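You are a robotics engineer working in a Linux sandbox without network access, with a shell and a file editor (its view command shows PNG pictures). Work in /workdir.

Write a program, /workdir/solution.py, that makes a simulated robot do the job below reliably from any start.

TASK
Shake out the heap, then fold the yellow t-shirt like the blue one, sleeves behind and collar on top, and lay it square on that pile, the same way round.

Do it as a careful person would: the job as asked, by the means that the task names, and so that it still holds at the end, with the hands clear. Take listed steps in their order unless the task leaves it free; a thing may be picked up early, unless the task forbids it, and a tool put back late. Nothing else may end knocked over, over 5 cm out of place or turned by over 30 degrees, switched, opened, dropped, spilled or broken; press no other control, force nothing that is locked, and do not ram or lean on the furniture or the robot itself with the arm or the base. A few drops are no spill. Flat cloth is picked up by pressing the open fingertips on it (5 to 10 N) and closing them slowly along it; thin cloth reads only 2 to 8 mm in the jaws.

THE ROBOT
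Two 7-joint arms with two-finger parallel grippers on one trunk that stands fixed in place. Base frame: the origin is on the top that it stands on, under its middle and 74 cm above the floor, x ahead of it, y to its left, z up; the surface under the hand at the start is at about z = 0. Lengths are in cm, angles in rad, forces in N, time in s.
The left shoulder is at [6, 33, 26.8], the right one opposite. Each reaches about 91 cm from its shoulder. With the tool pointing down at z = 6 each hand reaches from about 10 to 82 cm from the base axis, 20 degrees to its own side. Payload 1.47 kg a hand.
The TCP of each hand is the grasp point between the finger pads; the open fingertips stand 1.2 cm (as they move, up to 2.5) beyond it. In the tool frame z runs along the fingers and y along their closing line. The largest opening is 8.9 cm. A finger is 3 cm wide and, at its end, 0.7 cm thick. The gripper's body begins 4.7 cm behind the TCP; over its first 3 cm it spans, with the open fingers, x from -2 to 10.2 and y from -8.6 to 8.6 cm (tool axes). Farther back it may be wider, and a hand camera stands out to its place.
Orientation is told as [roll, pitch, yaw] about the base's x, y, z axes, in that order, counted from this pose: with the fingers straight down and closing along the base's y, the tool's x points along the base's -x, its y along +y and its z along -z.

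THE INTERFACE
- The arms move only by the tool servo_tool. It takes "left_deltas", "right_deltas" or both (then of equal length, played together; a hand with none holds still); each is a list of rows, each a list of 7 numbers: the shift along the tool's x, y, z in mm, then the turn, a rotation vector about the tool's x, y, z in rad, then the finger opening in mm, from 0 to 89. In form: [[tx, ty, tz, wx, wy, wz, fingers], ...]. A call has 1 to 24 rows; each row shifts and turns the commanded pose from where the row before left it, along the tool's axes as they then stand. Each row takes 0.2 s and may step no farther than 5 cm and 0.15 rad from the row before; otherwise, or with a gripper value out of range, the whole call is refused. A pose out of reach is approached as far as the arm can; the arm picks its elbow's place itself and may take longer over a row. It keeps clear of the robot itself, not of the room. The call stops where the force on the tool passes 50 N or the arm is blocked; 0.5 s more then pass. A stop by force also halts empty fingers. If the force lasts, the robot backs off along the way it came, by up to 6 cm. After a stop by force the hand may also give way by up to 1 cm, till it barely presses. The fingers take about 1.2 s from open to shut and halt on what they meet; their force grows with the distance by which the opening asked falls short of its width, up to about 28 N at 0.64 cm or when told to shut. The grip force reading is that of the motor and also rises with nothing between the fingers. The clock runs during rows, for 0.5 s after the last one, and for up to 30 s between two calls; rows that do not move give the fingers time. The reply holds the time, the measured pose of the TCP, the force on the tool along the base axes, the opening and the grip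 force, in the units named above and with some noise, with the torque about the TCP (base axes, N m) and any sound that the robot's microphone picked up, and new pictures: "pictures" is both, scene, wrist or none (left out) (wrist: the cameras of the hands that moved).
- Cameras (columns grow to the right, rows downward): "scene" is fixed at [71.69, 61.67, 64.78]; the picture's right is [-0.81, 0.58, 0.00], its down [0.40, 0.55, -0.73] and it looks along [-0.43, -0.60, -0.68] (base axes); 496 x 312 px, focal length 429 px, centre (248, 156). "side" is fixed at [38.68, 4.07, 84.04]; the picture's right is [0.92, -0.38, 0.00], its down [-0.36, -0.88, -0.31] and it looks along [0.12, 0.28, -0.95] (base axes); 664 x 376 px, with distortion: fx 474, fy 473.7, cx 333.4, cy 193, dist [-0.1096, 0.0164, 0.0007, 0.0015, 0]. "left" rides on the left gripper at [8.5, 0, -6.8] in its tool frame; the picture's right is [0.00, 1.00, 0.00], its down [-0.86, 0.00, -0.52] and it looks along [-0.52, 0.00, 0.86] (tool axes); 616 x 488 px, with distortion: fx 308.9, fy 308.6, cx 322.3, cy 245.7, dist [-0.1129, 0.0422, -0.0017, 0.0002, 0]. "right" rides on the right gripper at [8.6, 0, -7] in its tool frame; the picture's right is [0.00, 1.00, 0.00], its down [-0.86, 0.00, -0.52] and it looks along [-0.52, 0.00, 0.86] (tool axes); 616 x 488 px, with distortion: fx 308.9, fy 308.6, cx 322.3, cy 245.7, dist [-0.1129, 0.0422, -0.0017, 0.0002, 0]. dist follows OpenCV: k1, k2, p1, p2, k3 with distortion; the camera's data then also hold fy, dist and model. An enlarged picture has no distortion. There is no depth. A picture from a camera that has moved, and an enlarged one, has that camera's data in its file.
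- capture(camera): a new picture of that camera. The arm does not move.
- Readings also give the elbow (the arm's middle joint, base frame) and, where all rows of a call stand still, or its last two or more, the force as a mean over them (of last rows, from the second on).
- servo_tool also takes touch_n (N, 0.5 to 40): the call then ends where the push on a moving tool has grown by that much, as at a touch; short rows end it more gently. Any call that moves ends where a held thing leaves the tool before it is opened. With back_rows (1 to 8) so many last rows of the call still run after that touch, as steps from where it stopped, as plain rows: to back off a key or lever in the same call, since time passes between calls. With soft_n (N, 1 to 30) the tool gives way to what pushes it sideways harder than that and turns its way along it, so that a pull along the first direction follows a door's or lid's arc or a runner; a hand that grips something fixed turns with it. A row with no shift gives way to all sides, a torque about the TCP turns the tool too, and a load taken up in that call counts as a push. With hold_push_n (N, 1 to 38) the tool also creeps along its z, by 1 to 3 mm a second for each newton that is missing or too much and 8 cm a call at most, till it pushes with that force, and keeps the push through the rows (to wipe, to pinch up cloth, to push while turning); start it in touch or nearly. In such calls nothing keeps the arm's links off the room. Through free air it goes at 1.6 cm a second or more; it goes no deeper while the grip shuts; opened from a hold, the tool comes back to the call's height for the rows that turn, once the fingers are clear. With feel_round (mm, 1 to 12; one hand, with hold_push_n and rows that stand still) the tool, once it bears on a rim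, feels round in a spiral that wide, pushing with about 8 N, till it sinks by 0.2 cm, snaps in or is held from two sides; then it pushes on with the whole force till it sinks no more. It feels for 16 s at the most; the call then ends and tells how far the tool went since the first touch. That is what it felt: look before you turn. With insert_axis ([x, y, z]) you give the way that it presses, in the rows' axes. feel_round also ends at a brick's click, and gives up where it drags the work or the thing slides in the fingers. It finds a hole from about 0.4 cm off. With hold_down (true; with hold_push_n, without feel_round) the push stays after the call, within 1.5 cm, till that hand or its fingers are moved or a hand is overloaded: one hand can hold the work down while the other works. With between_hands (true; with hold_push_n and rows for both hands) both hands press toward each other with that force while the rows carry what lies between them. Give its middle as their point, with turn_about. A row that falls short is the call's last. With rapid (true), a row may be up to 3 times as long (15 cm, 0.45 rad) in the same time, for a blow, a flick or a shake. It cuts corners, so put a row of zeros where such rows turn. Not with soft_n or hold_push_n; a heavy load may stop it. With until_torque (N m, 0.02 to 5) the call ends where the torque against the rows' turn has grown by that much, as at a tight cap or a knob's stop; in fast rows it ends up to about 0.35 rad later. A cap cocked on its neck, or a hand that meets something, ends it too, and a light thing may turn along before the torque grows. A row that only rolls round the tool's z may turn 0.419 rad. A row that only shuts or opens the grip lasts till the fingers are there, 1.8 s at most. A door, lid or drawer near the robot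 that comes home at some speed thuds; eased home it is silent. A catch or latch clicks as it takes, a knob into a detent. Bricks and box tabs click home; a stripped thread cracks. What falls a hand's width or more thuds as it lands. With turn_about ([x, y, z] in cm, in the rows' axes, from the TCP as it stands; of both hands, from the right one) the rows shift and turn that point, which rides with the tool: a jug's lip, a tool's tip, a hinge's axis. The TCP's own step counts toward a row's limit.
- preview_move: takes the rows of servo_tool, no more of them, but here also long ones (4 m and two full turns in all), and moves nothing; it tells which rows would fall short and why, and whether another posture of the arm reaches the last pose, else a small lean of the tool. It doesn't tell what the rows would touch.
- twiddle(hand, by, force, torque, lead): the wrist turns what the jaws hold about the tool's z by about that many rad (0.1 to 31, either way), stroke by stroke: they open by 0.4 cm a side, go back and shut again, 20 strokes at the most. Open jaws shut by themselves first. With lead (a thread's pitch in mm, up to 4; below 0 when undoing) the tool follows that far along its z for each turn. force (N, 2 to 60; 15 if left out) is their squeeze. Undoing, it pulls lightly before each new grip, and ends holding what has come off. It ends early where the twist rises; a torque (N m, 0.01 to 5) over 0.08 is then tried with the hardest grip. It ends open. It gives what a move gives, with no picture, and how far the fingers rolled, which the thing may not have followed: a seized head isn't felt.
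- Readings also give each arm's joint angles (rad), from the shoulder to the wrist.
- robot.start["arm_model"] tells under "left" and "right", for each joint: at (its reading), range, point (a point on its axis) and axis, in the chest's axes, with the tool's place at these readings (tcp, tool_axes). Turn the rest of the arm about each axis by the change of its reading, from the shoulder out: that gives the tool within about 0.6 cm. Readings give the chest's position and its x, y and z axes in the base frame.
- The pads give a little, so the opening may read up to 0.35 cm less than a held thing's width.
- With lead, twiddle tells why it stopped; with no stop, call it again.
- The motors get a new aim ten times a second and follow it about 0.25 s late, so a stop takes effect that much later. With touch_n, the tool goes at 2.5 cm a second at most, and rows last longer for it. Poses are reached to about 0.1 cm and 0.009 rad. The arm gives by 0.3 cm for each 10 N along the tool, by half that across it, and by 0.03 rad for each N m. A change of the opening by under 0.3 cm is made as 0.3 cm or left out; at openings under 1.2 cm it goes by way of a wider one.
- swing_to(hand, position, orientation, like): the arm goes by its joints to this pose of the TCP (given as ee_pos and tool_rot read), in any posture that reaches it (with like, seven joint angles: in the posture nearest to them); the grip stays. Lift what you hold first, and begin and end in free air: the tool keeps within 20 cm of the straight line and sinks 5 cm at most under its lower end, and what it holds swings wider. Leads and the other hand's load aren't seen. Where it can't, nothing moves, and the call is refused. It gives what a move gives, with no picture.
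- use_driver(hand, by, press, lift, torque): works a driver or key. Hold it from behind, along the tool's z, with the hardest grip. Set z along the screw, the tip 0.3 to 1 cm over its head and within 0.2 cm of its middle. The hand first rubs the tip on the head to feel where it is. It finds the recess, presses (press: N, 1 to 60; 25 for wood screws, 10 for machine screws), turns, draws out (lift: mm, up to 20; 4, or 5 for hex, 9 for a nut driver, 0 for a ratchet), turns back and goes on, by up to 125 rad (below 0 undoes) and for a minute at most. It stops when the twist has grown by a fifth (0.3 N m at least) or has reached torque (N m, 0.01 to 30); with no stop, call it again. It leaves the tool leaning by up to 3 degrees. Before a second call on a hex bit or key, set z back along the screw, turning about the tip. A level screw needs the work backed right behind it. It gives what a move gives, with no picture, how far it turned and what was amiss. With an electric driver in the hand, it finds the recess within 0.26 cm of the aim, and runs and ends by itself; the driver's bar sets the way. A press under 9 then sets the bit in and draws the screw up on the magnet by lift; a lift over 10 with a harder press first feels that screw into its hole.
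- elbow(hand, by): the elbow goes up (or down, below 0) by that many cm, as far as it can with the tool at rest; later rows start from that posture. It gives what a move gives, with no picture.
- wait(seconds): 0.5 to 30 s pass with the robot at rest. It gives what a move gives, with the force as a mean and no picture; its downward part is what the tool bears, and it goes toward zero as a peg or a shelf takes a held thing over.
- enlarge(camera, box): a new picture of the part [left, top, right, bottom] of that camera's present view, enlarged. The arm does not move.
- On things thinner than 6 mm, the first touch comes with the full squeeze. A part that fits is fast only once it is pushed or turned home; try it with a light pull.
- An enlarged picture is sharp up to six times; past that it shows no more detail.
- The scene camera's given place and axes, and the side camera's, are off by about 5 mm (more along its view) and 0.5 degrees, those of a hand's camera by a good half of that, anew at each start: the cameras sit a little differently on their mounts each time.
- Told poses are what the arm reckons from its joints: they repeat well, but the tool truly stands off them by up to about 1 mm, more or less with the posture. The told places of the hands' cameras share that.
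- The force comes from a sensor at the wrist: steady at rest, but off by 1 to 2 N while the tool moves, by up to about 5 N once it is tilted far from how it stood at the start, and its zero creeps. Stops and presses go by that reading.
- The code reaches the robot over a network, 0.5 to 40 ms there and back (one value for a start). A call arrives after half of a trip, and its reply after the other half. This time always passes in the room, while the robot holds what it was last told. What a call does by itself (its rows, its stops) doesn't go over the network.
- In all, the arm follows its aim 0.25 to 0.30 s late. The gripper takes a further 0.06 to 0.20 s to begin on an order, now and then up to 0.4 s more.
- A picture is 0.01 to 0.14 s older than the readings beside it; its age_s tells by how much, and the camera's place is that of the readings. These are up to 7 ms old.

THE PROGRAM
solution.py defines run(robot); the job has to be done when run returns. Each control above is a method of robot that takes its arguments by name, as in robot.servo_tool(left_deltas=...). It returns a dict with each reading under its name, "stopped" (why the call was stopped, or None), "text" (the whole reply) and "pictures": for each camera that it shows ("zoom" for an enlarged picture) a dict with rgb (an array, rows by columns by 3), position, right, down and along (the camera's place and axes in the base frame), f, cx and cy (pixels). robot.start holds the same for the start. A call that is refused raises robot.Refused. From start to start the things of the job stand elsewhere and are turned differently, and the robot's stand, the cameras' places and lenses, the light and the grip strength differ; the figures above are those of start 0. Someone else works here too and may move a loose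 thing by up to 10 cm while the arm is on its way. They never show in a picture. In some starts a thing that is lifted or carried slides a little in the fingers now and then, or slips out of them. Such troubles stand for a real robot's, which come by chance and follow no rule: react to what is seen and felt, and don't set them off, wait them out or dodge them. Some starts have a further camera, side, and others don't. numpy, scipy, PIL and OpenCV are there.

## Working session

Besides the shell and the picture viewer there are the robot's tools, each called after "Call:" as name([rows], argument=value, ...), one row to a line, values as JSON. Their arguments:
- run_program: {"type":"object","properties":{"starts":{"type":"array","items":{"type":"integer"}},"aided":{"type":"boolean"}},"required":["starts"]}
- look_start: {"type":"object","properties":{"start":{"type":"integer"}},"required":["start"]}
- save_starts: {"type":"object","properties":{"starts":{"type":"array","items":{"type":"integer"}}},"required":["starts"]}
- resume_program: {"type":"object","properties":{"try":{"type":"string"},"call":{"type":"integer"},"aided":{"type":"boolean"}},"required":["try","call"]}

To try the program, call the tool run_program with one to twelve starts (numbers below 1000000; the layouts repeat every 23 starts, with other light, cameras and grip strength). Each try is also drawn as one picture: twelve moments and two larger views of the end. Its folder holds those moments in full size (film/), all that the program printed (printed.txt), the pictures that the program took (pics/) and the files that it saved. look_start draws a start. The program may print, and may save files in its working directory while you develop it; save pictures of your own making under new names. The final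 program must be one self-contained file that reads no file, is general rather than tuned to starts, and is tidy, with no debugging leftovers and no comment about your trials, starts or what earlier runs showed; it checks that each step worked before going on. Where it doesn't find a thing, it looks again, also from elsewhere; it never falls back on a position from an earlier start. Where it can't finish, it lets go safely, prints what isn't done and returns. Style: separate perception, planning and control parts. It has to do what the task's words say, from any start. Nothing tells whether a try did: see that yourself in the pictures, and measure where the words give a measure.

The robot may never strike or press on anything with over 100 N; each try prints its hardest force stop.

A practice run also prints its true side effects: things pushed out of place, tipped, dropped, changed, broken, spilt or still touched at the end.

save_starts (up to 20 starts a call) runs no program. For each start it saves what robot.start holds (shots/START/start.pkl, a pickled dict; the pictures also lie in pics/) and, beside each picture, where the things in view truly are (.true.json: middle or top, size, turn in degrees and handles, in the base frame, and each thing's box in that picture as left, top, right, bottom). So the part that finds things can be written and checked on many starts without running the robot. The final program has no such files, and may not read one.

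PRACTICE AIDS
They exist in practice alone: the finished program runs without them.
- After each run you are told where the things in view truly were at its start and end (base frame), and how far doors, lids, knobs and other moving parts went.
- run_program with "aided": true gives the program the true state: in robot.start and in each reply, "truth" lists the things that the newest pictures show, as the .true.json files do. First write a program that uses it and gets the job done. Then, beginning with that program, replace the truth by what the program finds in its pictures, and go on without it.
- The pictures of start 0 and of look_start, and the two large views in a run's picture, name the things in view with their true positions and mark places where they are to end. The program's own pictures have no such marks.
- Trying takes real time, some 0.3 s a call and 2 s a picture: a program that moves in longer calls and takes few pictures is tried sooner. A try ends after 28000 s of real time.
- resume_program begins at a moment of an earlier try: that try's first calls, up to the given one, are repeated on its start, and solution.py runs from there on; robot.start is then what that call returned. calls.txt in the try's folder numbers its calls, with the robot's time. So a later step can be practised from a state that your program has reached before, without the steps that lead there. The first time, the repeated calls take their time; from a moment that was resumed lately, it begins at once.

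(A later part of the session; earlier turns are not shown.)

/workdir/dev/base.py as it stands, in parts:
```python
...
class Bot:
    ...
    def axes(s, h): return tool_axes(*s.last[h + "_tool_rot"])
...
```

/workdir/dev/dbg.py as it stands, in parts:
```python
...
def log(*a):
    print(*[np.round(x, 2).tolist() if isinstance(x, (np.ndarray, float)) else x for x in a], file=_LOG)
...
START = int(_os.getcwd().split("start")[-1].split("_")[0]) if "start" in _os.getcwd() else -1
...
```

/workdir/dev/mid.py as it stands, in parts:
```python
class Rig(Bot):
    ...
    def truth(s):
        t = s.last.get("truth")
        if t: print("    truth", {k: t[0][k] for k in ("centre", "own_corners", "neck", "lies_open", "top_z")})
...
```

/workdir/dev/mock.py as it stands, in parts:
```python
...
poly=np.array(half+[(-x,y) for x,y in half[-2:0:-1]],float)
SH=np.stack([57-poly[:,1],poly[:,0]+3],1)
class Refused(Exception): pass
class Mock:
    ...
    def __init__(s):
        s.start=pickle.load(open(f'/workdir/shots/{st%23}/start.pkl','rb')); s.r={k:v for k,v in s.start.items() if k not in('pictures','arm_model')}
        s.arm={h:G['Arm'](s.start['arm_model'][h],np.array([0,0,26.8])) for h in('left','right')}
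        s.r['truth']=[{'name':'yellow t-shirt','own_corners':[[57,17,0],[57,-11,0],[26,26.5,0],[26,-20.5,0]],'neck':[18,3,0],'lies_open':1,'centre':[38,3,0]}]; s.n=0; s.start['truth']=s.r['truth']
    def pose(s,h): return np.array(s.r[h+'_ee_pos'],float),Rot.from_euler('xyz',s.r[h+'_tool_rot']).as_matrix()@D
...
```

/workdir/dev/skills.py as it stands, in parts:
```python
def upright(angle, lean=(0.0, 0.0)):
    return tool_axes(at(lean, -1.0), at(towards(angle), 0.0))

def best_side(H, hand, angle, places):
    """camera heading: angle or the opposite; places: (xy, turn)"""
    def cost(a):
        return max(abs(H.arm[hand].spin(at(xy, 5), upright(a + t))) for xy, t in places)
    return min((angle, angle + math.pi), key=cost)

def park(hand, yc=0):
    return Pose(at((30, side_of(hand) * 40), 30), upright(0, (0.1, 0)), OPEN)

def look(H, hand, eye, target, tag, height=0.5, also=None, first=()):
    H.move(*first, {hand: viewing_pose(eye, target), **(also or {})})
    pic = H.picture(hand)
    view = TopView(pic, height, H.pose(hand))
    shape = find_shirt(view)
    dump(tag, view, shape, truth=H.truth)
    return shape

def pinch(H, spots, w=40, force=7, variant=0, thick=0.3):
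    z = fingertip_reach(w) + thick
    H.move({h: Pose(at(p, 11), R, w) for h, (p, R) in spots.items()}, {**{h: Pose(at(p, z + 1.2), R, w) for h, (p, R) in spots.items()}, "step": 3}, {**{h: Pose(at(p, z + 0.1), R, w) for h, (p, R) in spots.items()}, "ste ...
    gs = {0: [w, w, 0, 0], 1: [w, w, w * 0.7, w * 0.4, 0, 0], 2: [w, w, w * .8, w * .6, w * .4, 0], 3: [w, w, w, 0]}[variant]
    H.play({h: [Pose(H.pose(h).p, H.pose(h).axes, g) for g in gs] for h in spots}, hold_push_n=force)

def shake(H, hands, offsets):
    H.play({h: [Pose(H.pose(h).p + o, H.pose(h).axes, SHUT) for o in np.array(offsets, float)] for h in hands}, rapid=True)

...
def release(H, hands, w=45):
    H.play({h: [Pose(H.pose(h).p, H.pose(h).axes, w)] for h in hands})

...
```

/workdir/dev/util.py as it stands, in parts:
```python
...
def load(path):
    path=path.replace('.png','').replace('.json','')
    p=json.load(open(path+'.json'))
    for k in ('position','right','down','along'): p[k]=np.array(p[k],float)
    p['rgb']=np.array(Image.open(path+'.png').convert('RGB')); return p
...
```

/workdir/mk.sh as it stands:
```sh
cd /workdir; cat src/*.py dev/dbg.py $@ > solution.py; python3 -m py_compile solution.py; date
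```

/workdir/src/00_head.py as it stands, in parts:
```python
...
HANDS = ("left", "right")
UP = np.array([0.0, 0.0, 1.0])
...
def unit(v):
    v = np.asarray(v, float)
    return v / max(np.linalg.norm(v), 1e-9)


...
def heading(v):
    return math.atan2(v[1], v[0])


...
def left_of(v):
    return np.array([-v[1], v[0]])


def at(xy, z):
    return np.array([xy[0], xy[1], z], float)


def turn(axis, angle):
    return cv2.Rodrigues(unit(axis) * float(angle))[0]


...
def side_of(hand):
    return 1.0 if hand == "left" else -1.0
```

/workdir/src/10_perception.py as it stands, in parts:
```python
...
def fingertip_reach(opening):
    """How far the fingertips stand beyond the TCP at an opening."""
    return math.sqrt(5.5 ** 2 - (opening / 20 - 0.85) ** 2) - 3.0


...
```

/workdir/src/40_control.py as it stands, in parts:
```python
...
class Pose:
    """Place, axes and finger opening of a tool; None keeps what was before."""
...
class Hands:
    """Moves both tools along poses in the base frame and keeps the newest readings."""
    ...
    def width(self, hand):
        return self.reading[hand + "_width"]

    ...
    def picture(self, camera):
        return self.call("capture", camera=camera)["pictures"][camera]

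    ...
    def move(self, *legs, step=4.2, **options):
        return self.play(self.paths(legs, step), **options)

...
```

View /workdir/view/a.png

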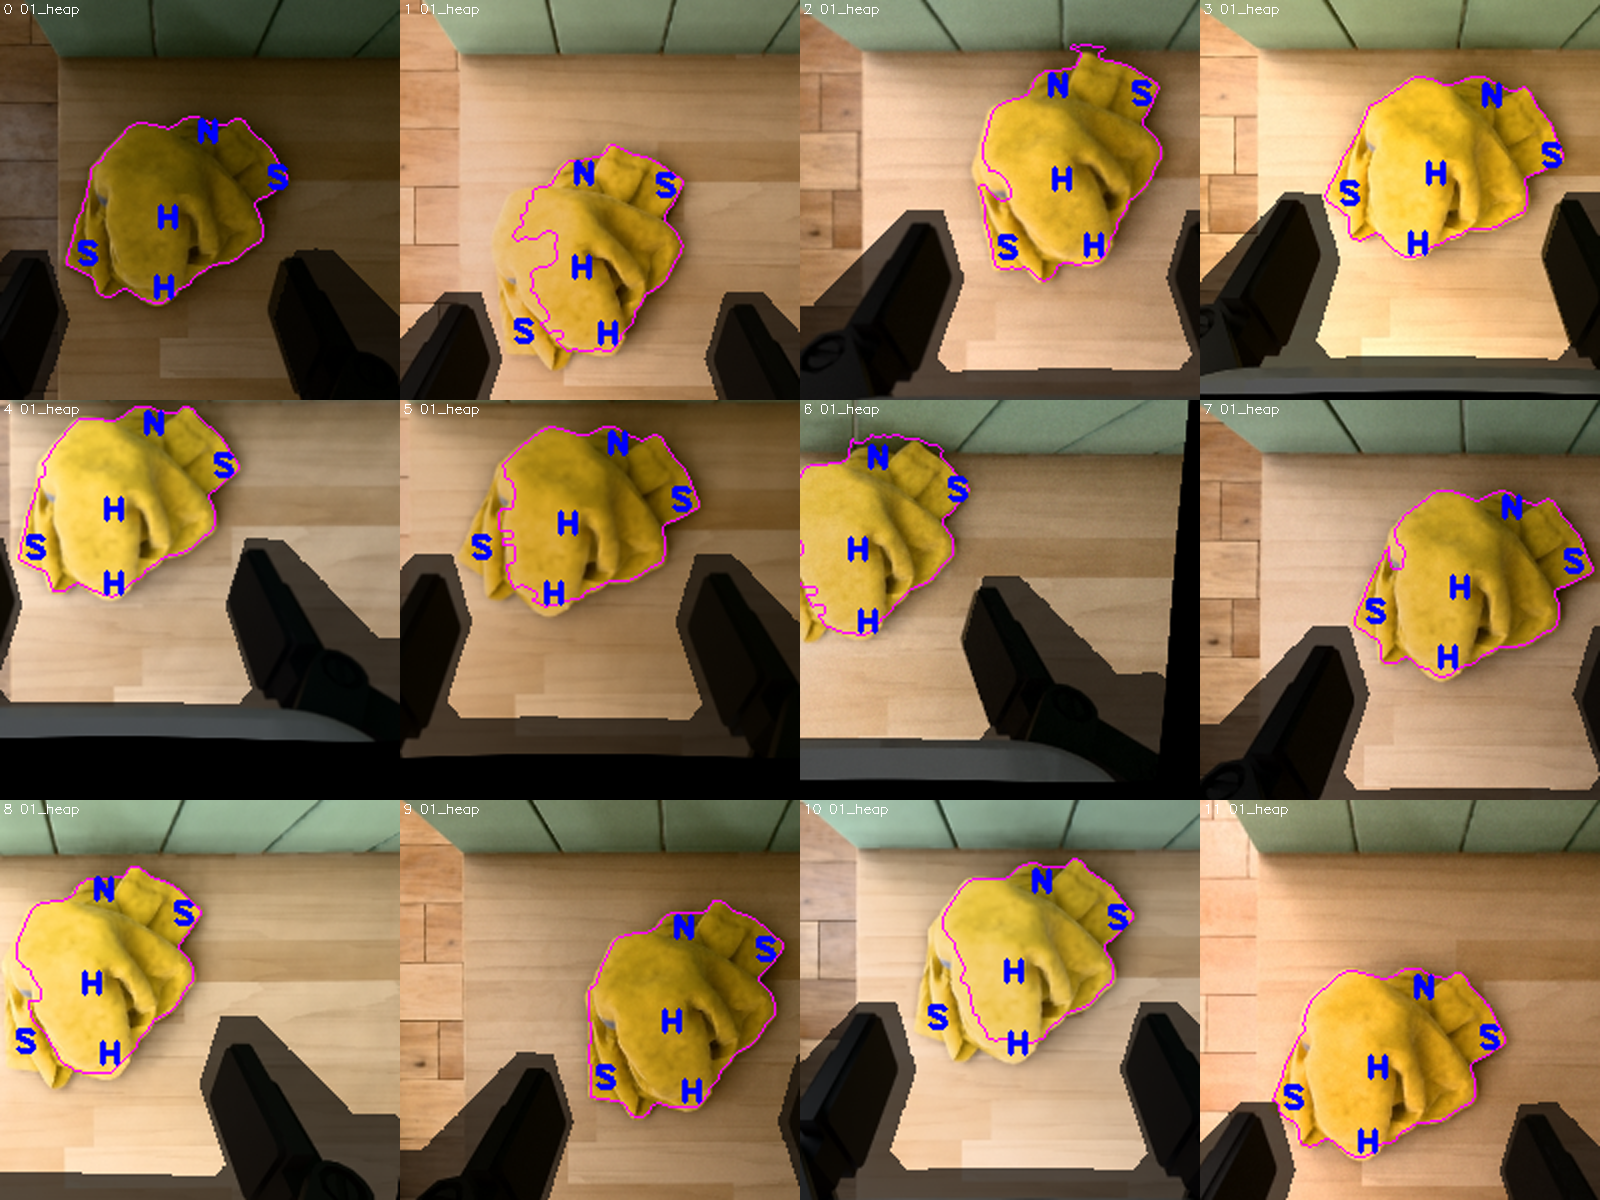

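```bash
cd /workdir && cat >> dev/dbg.py <<'EOF'
def resumed(robot):
    if "arm_model" not in robot.start:
        robot.start["arm_model"] = _pickle.load(open("/workdir/shots/%d/start.pkl" % (START % 23), "rb"))["arm_model"]
    H = Hands(robot)
    for h in HANDS: H.grip[h] = min(89.0, H.width(h) * 10) if H.width(h) > 1.6 else 0.0
    for t in robot.start.get("truth") or []:
        if t["name"].startswith("yellow"): H.truth = t
    return H
EOF
cat > dev/f1.py <<'EOF'
def hpose(xy, z, angle, lean=(0, 0), grip=None):
    """vertical tool with camera heading angle, then tilted so the fingers point along lean (rad vector)"""
    R = upright(angle)
    a = np.linalg.norm(lean)
    if a > 0: R = turn(np.cross(-UP, at(lean, 0)), a) @ R
    return R

def tip_pose(xyz, R, grip=None, w=0):
    return Pose(np.asarray(xyz, float) - R[:, 2] * fingertip_reach(w), R, grip)

def tilt(R, lean):
    a = np.linalg.norm(lean)
    return turn(np.cross(-UP, at(lean, 0)), a) @ R if a > 0 else R

def top(H, c, tag, z=48):
    return look(H, "left", (c[0] + 2, c[1], z), (c[0] - 2, c[1], 0), tag, also={"right": park("right")}, first=[{h: Pose(at(H.pose(h).p, 14)) for h in HANDS if H.pose(h).p[2] < 12} or {"left": Pose()}, {"left": Pose(at((38, c[1] + 16), 24)), "right": Pose(at((36, -30), 24))}])

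def fold(H, spots, line_p, line_d, lean=0.85, rise=0.75, z_end=1.2, w=30, n=8):
    """spots: hand -> (xy, R); reflect about the line"""
    pinch(H, spots, w=w)
    nrm = left_of(line_d)
    legs = []
    for k in range(1, n + 1):
        a = math.pi * k / n; leg = {"step": 2.5}
        for h, (p, R) in spots.items():
            r = (p - line_p) @ nrm; foot = p - r * nrm
            z = 0.4 + (z_end - 0.4) * k / n + abs(r) * rise * math.sin(a)
            Rk = tilt(R, np.sign(r) * nrm * lean * k / n)
            z += 1.5 * abs(Rk[2, 0]) + 0.7 * abs(Rk[2, 1])
            leg[h] = tip_pose(at(foot + nrm * r * math.cos(a), z), Rk)
        legs.append(leg)
    H.move(*legs)
    H.picture("scene")
    release(H, list(spots), 22)
    H.move({h: Pose(H.pose(h).p - H.pose(h).axes[:, 2] * 4) for h in spots}, {h: Pose(at((H.pose(h).p - H.pose(h).axes[:, 2] * 4), 14), spots[h][1]) for h in spots}, step=2)

def frame(H):
    oc = np.array(H.truth["own_corners"])[:, :2]; neck = np.array(H.truth["neck"][:2])
    hem = oc[:2].mean(0); u = unit(hem - neck); v = left_of(u)
    hl, hr = sorted(oc[:2], key=lambda p: -p @ v); sl, sr = sorted(oc[2:], key=lambda p: -p @ v)
    return neck, hem, u, v, {1: hl, -1: hr}, {1: sl, -1: sr}

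def side_folds(H, across):
    neck, hem, u, v, hc, st = frame(H)
    for sg in (1, -1):
        near, far = ("left", "right") if sg > 0 else ("right", "left")
        ps = st[sg] + u * 3.0 - v * sg * 2.6; ph = hem + v * sg * 13.6 + u * 0.3
        ang = heading(u) if across[sg] else heading(v)
        spots = {h: (p, upright(best_side(H, h, ang, [(p, 0)]))) for h, p in ((near, ps), (far, ph))}
        if not across[sg]: spots = {h: (p, upright(heading(v * sg))) for h, (p, R) in spots.items()}
        H.move({h: Pose(at(p + (0, side_of(h) * 6), 20)) for h, (p, R) in spots.items()})
        fold(H, spots, neck + v * sg * 8.2, u, lean=0.7)
        top(H, (neck + hem) / 2, "side")
    return neck, hem, u, v

def half_fold(H, neck, hem, u, v, across):
    spots = {}
    for h in HANDS:
        p = neck + v * side_of(h) * 7.6 + u * 0.6
        spots[h] = (p, upright(heading(v * side_of(h)) if across else heading(u)))
    fold(H, spots, neck + u * 17.0, u, lean=0.6, z_end=2.0)
    top(H, hem - u * 8, "half", 36)

def run(robot):
    H = resumed(robot)
    neck, hem, u, v, hc, st = frame(H); yc = hem[1]
    log(neck, hem, u)
    if START == 3:
        R = upright(0)
        H.move({"right": Pose(at(hem - u * 17 - v * 5, 12), R, 60), "left": Pose(at(hem - u * 3 + v * 16, 14), R, 70)}, {"right": Pose(at(hem - u * 17 - v * 5, 2.2))}, step=3)
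        for off in (10, 0, -10):
            H.move({"left": Pose(at(hem - u * 4 + v * off, 8))}, {"left": Pose(at(hem - u * 4 + v * off, 2.4))}, {"left": Pose(at(hem + u * 7.5 + v * off, 2.4)), "step": 1.2}, {"left": Pose(at(hem + u * 7.5 + v * off, 8))}, step=3)
            H.picture("scene")
        top(H, (neck + hem) / 2, "brush")
    if START in (2, 3):
        fr = side_folds(H, {1: START == 2, -1: START != 2})
        half_fold(H, *fr, across=START == 2)
    if START in (0, 11):
        spots = {h: (neck + v * side_of(h) * 11 + u * (1.3 if START == 0 else 2.2), upright(-side_of(h) * math.pi / 2 if START == 0 else 0) ) for h in HANDS}
        if START == 0: spots = {h: (p, upright(side_of(h) * math.pi / 2)) for h, (p, R) in spots.items()}
        H.move({h: Pose(at(p + (4, side_of(h) * 4), 20)) for h, (p, R) in spots.items()})
        pinch(H, spots, w=30)
        R = {h: spots[h][1] for h in HANDS}
        both = lambda x, z, l=0: {h: Pose(at((x, side_of(h) * 11), z), tilt(R[h], (l, 0))) for h in HANDS}
        H.move(both(30, 20), both(34, 45))
        shake(H, HANDS, [(5, 0, 3), (5, 0, 3), (-5, 0, -2), (-5, 0, -2)] * 2 + [(0, 0, 0)] * 2)
        H.picture("left")
        if START == 11:
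            H.move(both(48, 44, 0.7), both(63, 42, 0.9), both(63, 39, 0.9), both(53, 24, 0.7), both(32, 7, 0.2), both(24, 3.0, 0))
        else:
            H.move(both(17, 43), both(17, 41), both(29, 23), both(54, 6), both(58, 3.0))
        release(H, HANDS, 30)
        top(H, (41, 0), "lay", 54)
EOF
sh mk.sh dev/skills.py dev/f1.py; for s in 2 3 0 11; do echo == $s; python3 dev/mock.py $s; done
```

```text
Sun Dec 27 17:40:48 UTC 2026
== 2
call 2 left q7 [29.  29.9 20. ] [ 0.13 -0.88  0.    2.81  0.    1.21 -3.01]
call 3 left q4 [29.  24.4 11.8] [ 0.36 -0.67 -0.    2.95  0.    0.85  0.1 ]
call 4 left q4 [29.  23.9  8.7] [ 0.38 -0.55  0.    2.99  0.    0.7   0.38]
call 5 left q4 [29.  23.9  2.9] [ 0.38 -0.27  0.    3.03 -0.    0.38  0.38]
call 6 left q4 [29.  22.7  6.6] [ 0.41 -0.41  0.06  2.96 -0.09  0.63  0.54]
call 6 arms left [29.   8.7 12.6] 0.2
call 9 arms left [29.  -5.6  6.6] 0.4
call 10 arms left [29.  -5.6 14. ] -0.9
call 15 arms right [29.  -2.7 12.9] -0.9
call 15 right q7 [29.   7.9  7.6] [ 1.11  0.64  0.08  1.6  -0.26  1.49  2.86]
call 17 right q7 [29.   9.1  4. ] [ 1.14  0.81  0.07  1.44 -0.28  1.56  2.88]
call 18 right q7 [29.  11.6  7.1] [ 1.17  0.86  0.06  1.27 -0.27  1.69  2.86]
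call 18 arms right [29.  11.6  9.4] -0.4
call 19 arms left [55.5  5.7 14.9] -2.3
call 22 left q4 [18.6 10.6  8.7] [ 1.06 -0.5   0.    2.96  0.    0.68  2.63]
call 23 left q4 [18.6 10.6  2.9] [ 1.06 -0.24  0.    3.    0.    0.38  2.63]
call 24 arms right [18.6 -3.8  5.3] -1.4
call 24 right q7 [18.6  0.6  9. ] [ 1.21  0.02  0.03  2.43 -0.09  0.91  2.88]
call 24 left q7 [18.6  2.3  9.7] [ 1.19 -0.03  0.05  2.45 -0.11  1.    2.88]
call 26 left q7 [18.6 -6.   4.9] [ 1.26  0.53  0.08  1.87 -0.17  1.33  3.01]
call 26 arms left [18.6 -6.   4.9] -7.6
call 26 right q7 [18.6 12.   4.9] [ 1.31  0.7   0.06  1.58 -0.15  1.46  3.  ]
call 27 left q7 [18.6 -7.1  6.5] [ 1.27  0.53  0.08  1.82 -0.17  1.39  3.  ]
call 27 arms left [18.6 -7.1  6.5] -6.7
call 27 right q7 [18.6 13.1  6.5] [ 1.32  0.71  0.06  1.51 -0.15  1.52  3.  ]
call 28 arms left [20.2 -6.  14.8] -6.2
done calls 30 t 68
== 3
call 3 left wall [59.9 13.   2.4] [68.4 13.   9.9]
call 5 left wall [60.7  9.7  8. ] [69.2  9.7 15.5]
call 5 arms left [53.  3.  8.] 0.3
call 7 left wall [60.7 -0.3  8. ] [69.2 -0.3 15.5]
call 7 arms left [56.8 -3.7  8. ] 0.1
call 9 left wall [64.5 -7.  10. ] [73.  -7.  17.5]
call 9 arms left [64.5 -7.  10. ] 0.3
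call 11 left q4 [29.8 26.1 22.6] [ 0.33 -1.35  0.1   3.05 -0.08  1.01  0.4 ]
call 12 left q4 [29.  29.  18.6] [ 0.21 -1.4   0.05  3.14 -0.04  1.02  0.49]
call 13 left q4 [29.  23.9  2.9] [ 0.38 -0.27 -0.    3.03 -0.    0.38  1.95]
call 14 left q4 [29.  22.7  6.7] [ 0.42 -0.41  0.06  2.96 -0.09  0.63  2.12]
call 14 arms left [29.   8.7 12.9] 0.2
call 14 left q7 [29.  -1.9  7.6] [ 1.03  0.48  0.11  1.87 -0.3   1.38  2.86]
call 16 left q7 [29.  -3.1  4. ] [ 1.07  0.64  0.09  1.74 -0.32  1.43  2.89]
call 17 left q7 [29.  -5.6  7.1] [ 1.1   0.66  0.09  1.61 -0.3   1.54  2.87]
call 17 arms left [29.  -5.6  7.1] 0.3
call 18 arms left [29.9 -3.2 15. ] -0.0
call 23 arms right [29.  -2.7 12.6] -0.8
call 26 arms right [29.  11.6  9. ] -0.3
call 27 arms left [55.5  5.7 14.9] -2.3
call 29 left q4 [18.6 10.6  8.7] [ 1.06 -0.5  -0.    2.96 -0.    0.68  1.06]
call 30 left q4 [18.6 10.6  2.9] [ 1.06 -0.24 -0.    3.   -0.    0.38  1.06]
call 31 arms right [18.6 -3.8  5.3] -1.4
call 33 arms left [18.6 -6.   4.4] -7.4
call 34 arms left [18.6 -7.1  6.1] -6.5
call 35 arms left [20.2 -6.  14.8] -6.2
done calls 36 t 77
== 0
call 3 left q4 [20.6 15.3 13.8] [ 0.88 -0.81 -0.    2.96  0.    0.99  0.97]
call 4 left q4 [20.3 15.  13.3] [ 0.9  -0.79 -0.    2.97 -0.    0.97  1.26]
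call 5 left q4 [19.3 14.   2.9] [ 0.96 -0.34 -0.    3.08 -0.    0.39  2.53]
done calls 12 t 37
== 11
call 3 left q4 [21.2 15.  13.2] [ 0.87 -0.76 -0.    2.95 -0.    0.95  0.08]
call 4 left q4 [20.2 14.   8.7] [ 0.93 -0.6  -0.    3.02 -0.    0.72  0.93]
call 5 left q4 [20.2 14.   2.9] [ 0.93 -0.31 -0.    3.07 -0.    0.39  0.93]
done calls 13 t 35
```

```bash
cd /workdir && sed -i 's/fold(H, spots, neck + u \* 17.0, u, lean/fold(H, spots, neck + u * 17.0, v, lean/' dev/f1.py && sed -i "s/SH=np.stack(\[57-poly\[:,1\],poly\[:,0\]+3\],1)/SH=np.stack([61-poly[:,1],poly[:,0]+0],1)/; s/'own_corners':\[\[57,17,0\],\[57,-11,0\],\[26,26.5,0\],\[26,-20.5,0\]\],'neck':\[18,3,0\]/'own_corners':[[57,15,0],[57,-15,0],[30,23.5,0],[30,-23.5,0]],'neck':[22.5,0,0]/" dev/mock.py && sh mk.sh dev/skills.py dev/f1.py; for s in 2 3 0 11; do echo == $s; python3 dev/mock.py $s; tail -1 runs/007_start$s/log.txt; grep ^pile runs/007_start$s/log.txt; done
```

```text
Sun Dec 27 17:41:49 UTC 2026
== 2
call 2 left q7 [33.  26.9 20. ] [ 0.22 -0.67 -0.    2.7   0.    1.11 -2.92]
call 6 arms left [33.   9.1 12.6] -0.4
call 8 arms left [33.  -6.1  3.5] -0.3
call 9 arms left [33.  -8.6  6.6] -2.3
call 10 arms left [33.6 -5.9 15.1] -2.5
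call 15 arms right [33.  -9.1 12.8] 0.9
call 17 arms left [57.3 -1.2  4. ] -0.5
call 18 arms right [33.   8.6  7.1] -1.5
call 19 arms left [55.4  2.8 15. ] -3.2
call 23 left wall [53.4  7.6 11.5] [65.7  7.6 35.5]
call 23 right wall [53.4 -7.6 11.5] [65.7 -7.6 35.5]
call 25 left wall [57.3  7.6  4.4] [72.5  7.6 26.7]
call 25 right wall [57.3 -7.6  4.4] [72.5 -7.6 26.7]
call 26 left wall [58.8  7.6  6.6] [74.   7.6 28.9]
call 26 right wall [58.8 -7.6  6.6] [74.  -7.6 28.9]
done calls 28 t 67
#53 pic left [[56.7, 12.9, 2.5], [56.3, -17.5, 2.0], [28.9, -24.2, 1.3], [29.6, 17.1, 1.0]] [22.1, -0.7, 0.7] 0.81
pile [28.6, -48.57]
== 3
call 3 left wall [59.9 10.   2.4] [68.4 10.   9.9]
call 5 left wall [60.7  6.7  8. ] [69.2  6.7 15.5]
call 5 arms left [53.  0.  8.] 0.6
call 7 left wall [60.7 -3.3  8. ] [69.2 -3.3 15.5]
call 7 arms left [56.8 -6.7  8. ] 0.3
call 7 left reach [ 64.5 -10.    8. ] [ 0.  0. -1.] 0.3 [ 0.63  1.34  0.    0.34 -0.    1.46  0.63]
call 9 left reach [ 64.5 -10.   10. ] [ 0.  0. -1.] 0.6 [ 0.63  1.33  0.    0.29 -0.    1.51  0.63]
call 9 left wall [ 64.5 -10.   10. ] [ 73.  -10.   17.5]
call 9 arms left [ 64.5 -10.   10. ] -0.4
call 11 left q4 [33.6 23.1 22.6] [ 0.36 -1.04  0.11  2.96 -0.14  0.81  0.51]
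call 12 left q4 [33.  26.  18.6] [ 0.27 -1.03  0.07  3.04 -0.08  0.76  0.61]
call 14 arms left [33.   9.1 12.8] -0.4
call 16 arms left [33.  -6.1  4. ] -0.5
call 17 arms left [33.  -8.6  7.1] -2.5
call 18 arms left [33.  -8.6 14. ] -4.3
call 23 arms right [33.  -9.1 12.6] 0.9
call 25 arms left [57.3 -1.2  3.5] -0.3
call 26 arms right [33.   8.6  6.6] -1.3
call 27 arms left [57.3  1.3 14. ] -4.3
call 31 left wall [53.4  7.6 11.9] [65.7  7.6 35.9]
call 31 right wall [53.4 -7.6 11.9] [65.7 -7.6 35.9]
call 33 left wall [57.3  7.6  4.9] [72.5  7.6 27.1]
call 33 right wall [57.3 -7.6  4.9] [72.5 -7.6 27.1]
call 34 left wall [58.8  7.6  7.1] [74.   7.6 29.3]
call 34 right wall [58.8 -7.6  7.1] [74.  -7.6 29.3]
call 35 left wall [59.5  7.6 14. ] [68.   7.6 21.5]
call 35 right wall [59.5 -7.6 14. ] [68.  -7.6 21.5]
done calls 36 t 77
#54 pic left [[57.4, -18.9, 0.8], [55.5, 12.1, 1.3], [31.5, 20.7, 0.4], [30.6, -26.7, 0.5]] [21.8, -2.4, 0.2] 0.87
pile [28.43, -48.45]
== 0
done calls 12 t 37
#54 pic left [[57.6, -19.2, 1.9], [55.8, 12.1, 0.7], [28.2, 18.5, 0.4], [27.5, -20.9, 1.6]] [22.8, -4.0, 0.2] 0.84
pile [26.86, -48.81]
== 11
done calls 13 t 35
#54 pic left [[57.0, -17.6, 3.5], [55.5, 13.3, 2.2], [26.5, 9.1, 1.6], [29.4, -17.8, 2.6]] [21.3, -1.9, 0.2] 0.79
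pile [25.57, -48.32]
```

```bash
cd /workdir && python3 - <<'EOF'
s=open('dev/f1.py').read()
s=s.replace("lean=0.6, z_end=2.0","lean=0.2, z_end=2.0").replace("u, lean=0.7)","u, lean=0.55)")
old=s[s.index("        R = upright(0)\n"):s.index("        top(H, (neck + hem) / 2, \"brush\")")]
new='''        R = upright(0); T = tilt(R, (0.6, 0))
        H.move({"right": Pose(at(hem - u * 20 - v * 9, 12), tilt(R, (0, 0.5)), 0), "left": Pose(at(hem - u * 3 + v * 16, 14), T, 70)}, {"right": tip_pose(at(hem - u * 20 - v * 9, 0.3), tilt(R, (0, 0.5)))}, step=3)
        for off in (10, 0, -10):
            P = lambda a, z: tip_pose(at(hem + u * a + v * off, z + 0.85), T, w=70)
            H.move({"left": P(-3, 6)}, {"left": P(-3, 0.45)}, {"left": P(8.5, 0.45), "step": 1.2}, {"left": P(8.5, 6)}, step=3)
            H.picture("scene")
'''
s=s.replace(old,new)
s=s.replace('''{h: Pose(at(p + (0, side_of(h) * 6), 20)) for h''','''{h: Pose(at(p + (0, side_of(h) * 6), 20), R) for h''')
s=s.replace('''{h: Pose(at((H.pose(h).p - H.pose(h).axes[:, 2] * 4), 14), spots[h][1]) for h in spots}''','''{h: Pose(at((H.pose(h).p - H.pose(h).axes[:, 2] * 4), 12)) for h in spots}''')
s=s.replace('''{"left": Pose(at((38, c[1] + 16), 24)), "right": Pose(at((36, -30), 24))}''','''{"left": Pose(at((38, c[1] + 16), 24), upright(0)), "right": Pose(at((36, -30), 24), upright(0))}''')
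open('dev/f1.py','w').write(s)
EOF
sh mk.sh dev/skills.py dev/f1.py; for s in 2 3; do echo == $s; python3 dev/mock.py $s; done
```

```text
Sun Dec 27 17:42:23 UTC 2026
== 2
call 4 arms left [33.   9.2 12.6] 0.8
call 6 arms left [33.  -5.8  3.6] -0.6
call 7 arms left [33.  -6.8  5.3] -2.0
call 8 arms left [33.  -7.9 12. ] -3.2
call 13 arms right [33.  -5.9 12.9] -1.0
call 15 arms left [57.3 -1.5  4.1] -0.8
call 16 arms left [57.3 -0.5  5.8] 0.3
call 17 arms left [55.8  1.8 12.9] -3.0
done calls 26 t 53
== 3
call 7 arms left [ 53.  -10.    8.4] -0.6
call 14 arms left [33.   9.2 12.8] 0.8
call 16 arms left [33.  -5.8  4.1] -0.7
call 17 arms left [33.  -6.8  5.8] -2.2
call 18 arms left [33.4 -6.  12.9] -5.3
call 23 arms right [33.  -5.9 12.6] -1.0
call 25 arms left [57.3 -1.5  3.6] -0.6
call 26 arms left [57.3 -0.1  5.9] 0.8
call 27 arms left [57.3  0.6 12. ] -3.2
done calls 36 t 73
```

Call:
resume_program(try="007_start2", call=53, aided=true)

```text
start 2: the program ran to its end; ended at 209 s after 26 calls; force stops 0; side effects: none; picture: runs/008_start2/film.png
truly, at the start (base frame, cm): yellow t-shirt middle [58.9, 17.8, 3.2], its own corners (two of the hem, then the upper outer ends) [[51.5, 14.8, 0.1], [58.1, 17.9, 0.1], [66.7, 10.0, 0.1], [51.2, 23.3, 0.1]], the middle of its top edge [67.6, 18.3, 0.5], 21% lying open
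truly, at the end (base frame, cm): yellow t-shirt middle [48.2, 0.1, 2.2], its own corners (two of the hem, then the upper outer ends) [[55.9, -0.8, 1.7], [55.2, -3.5, 4.4], [43.7, 0.0, 1.2], [47.6, -1.1, 2.4]], the middle of its top edge [55.8, -1.3, 2.8], 22% lying open; folded blue t-shirt middle [28.2, -49.1, 3.1], turned -90.0 degrees; folded green t-shirt middle [28.5, -49.1, 1.0], turned -91.0 degrees; checked napkin middle [54.8, -50.4, 2.2], its own corners [[63.6, -44.7, 0.1], [57.5, -55.5, 0.1], [56.9, -58.0, 0.1], [44.1, -38.5, 0.1]], 26% lying open
```

Call:
resume_program(try="007_start3", call=54, aided=true)

```text
start 3: the program crashed; ended at 190 s after 23 calls; force stops 3, the hardest at 75 N; side effects: none; picture: runs/009_start3/film.png
truly, at the start (base frame, cm): yellow t-shirt middle [59.3, 19.9, 3.2], its own corners (two of the hem, then the upper outer ends) [[51.7, 22.3, 0.1], [58.8, 20.5, 0.1], [60.5, 9.0, 0.1], [56.8, 29.1, 0.1]], the middle of its top edge [66.4, 14.9, 0.5], 21% lying open
truly, at the end (base frame, cm): yellow t-shirt middle [43.6, -3.6, 0.4], its own corners (two of the hem, then the upper outer ends) [[62.8, -20.8, 1.7], [66.4, 8.9, 2.4], [38.8, 19.9, 0.3], [30.1, -26.4, 0.6]], the middle of its top edge [23.9, -0.6, 0.2], 94% lying open; folded blue t-shirt middle [28.4, -48.9, 3.1], turned -89.0 degrees; folded green t-shirt middle [28.7, -48.8, 1.0], turned -90.0 degrees; checked napkin middle [54.8, -50.4, 2.2], its own corners [[63.6, -44.7, 0.1], [57.5, -55.5, 0.1], [56.9, -58.0, 0.1], [44.1, -38.5, 0.1]], 26% lying open
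Traceback (most recent call last):
  File "solution.py", line 592, in run
    fr = side_folds(H, {1: START == 2, -1: START != 2})
  File "solution.py", line 567, in side_folds
    fold(H, spots, neck + v * sg * 8.2, u, lean=0.55)
    ~~~~^^^^^^^^^^^^^^^^^^^^^^^^^^^^^^^^^^^^^^^^^^^^^
  File "solution.py", line 547, in fold
    H.move(*legs)
    ~~~~~~^^^^^^^
  File "solution.py", line 368, in move
    return self.play(self.paths(legs, step), **options)
           ~~~~~~~~~^^^^^^^^^^^^^^^^^^^^^^^^^^^^^^^^^^^
  File "solution.py", line 334, in play
    stopped = self.call("servo_tool", **rows, **options)["stopped"]
              ~~~~~~~~~^^^^^^^^^^^^^^^^^^^^^^^^^^^^^^^^^
  File "solution.py", line 400, in _logged
    rep = _call(s, control, **a)
  File "solution.py", line 306, in call
    reply = getattr(self.robot, control)(**arguments)
Refused: row 1 steps farther than a row can; nothing moved
```

```bash
cd /workdir; ls -lt --time-style=full-iso runs | head -5; for d in runs/00[89]*; do ls -l --time-style=full-iso $d | head -30; done
```

```text
total 128
drwxr-xr-x 4 agent agent 4096 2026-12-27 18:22:41.667595342 +0000 009_start3
drwxr-xr-x 4 agent agent 4096 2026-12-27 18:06:40.627638501 +0000 008_start2
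drwxr-xr-x 4 agent agent 4096 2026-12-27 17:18:39.259767900 +0000 007_start9
drwxr-xr-x 4 agent agent 4096 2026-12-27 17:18:18.699768824 +0000 007_start1
total 4940
-rw-r--r-- 1 agent agent    1640 1970-01-01 00:00:00.000000000 +0000 calls.txt
drwxr-xr-x 2 agent agent    4096 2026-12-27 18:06:40.615638502 +0000 film
-rw-r--r-- 1 agent agent 1600772 1970-01-01 00:00:00.000000000 +0000 film.png
-rw-r--r-- 1 agent agent    4456 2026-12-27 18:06:03.599640164 +0000 log.txt
drwxr-xr-x 2 agent agent    4096 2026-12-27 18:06:03.580510025 +0000 pics
-rw-r--r-- 1 agent agent       0 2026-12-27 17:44:28.254876956 +0000 printed.txt
-rw-r--r-- 1 agent agent   27232 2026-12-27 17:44:27.737784585 +0000 solution.py
-rw-r--r-- 1 agent agent  903047 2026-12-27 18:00:48.902542146 +0000 v01_side.pkl
-rw-r--r-- 1 agent agent  257190 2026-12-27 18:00:48.895654297 +0000 v01_side.png
-rw-r--r-- 1 agent agent  903047 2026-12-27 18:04:01.736988082 +0000 v02_side.pkl
-rw-r--r-- 1 agent agent  259747 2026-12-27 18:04:01.731645637 +0000 v02_side.png
-rw-r--r-- 1 agent agent  903047 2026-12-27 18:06:03.754515896 +0000 v03_half.pkl
-rw-r--r-- 1 agent agent  168702 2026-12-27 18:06:03.747640158 +0000 v03_half.png
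total 3832
-rw-r--r-- 1 agent agent    1575 1970-01-01 00:00:00.000000000 +0000 calls.txt
drwxr-xr-x 2 agent agent    4096 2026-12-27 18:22:41.655595343 +0000 film
-rw-r--r-- 1 agent agent 1518807 1970-01-01 00:00:00.000000000 +0000 film.png
-rw-r--r-- 1 agent agent    4405 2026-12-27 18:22:13.518549842 +0000 log.txt
drwxr-xr-x 2 agent agent    4096 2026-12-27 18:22:01.163536963 +0000 pics
-rw-r--r-- 1 agent agent    1316 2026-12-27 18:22:13.519596606 +0000 printed.txt
-rw-r--r-- 1 agent agent   27232 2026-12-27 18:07:44.239635645 +0000 solution.py
-rw-r--r-- 1 agent agent  903047 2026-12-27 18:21:35.131132843 +0000 v01_brush.pkl
-rw-r--r-- 1 agent agent  260899 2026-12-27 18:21:35.123598331 +0000 v01_brush.png
-rw-r--r-- 1 agent agent  903047 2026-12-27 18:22:01.321769610 +0000 v02_side.pkl
-rw-r--r-- 1 agent agent  275200 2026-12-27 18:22:01.315597154 +0000 v02_side.png
```

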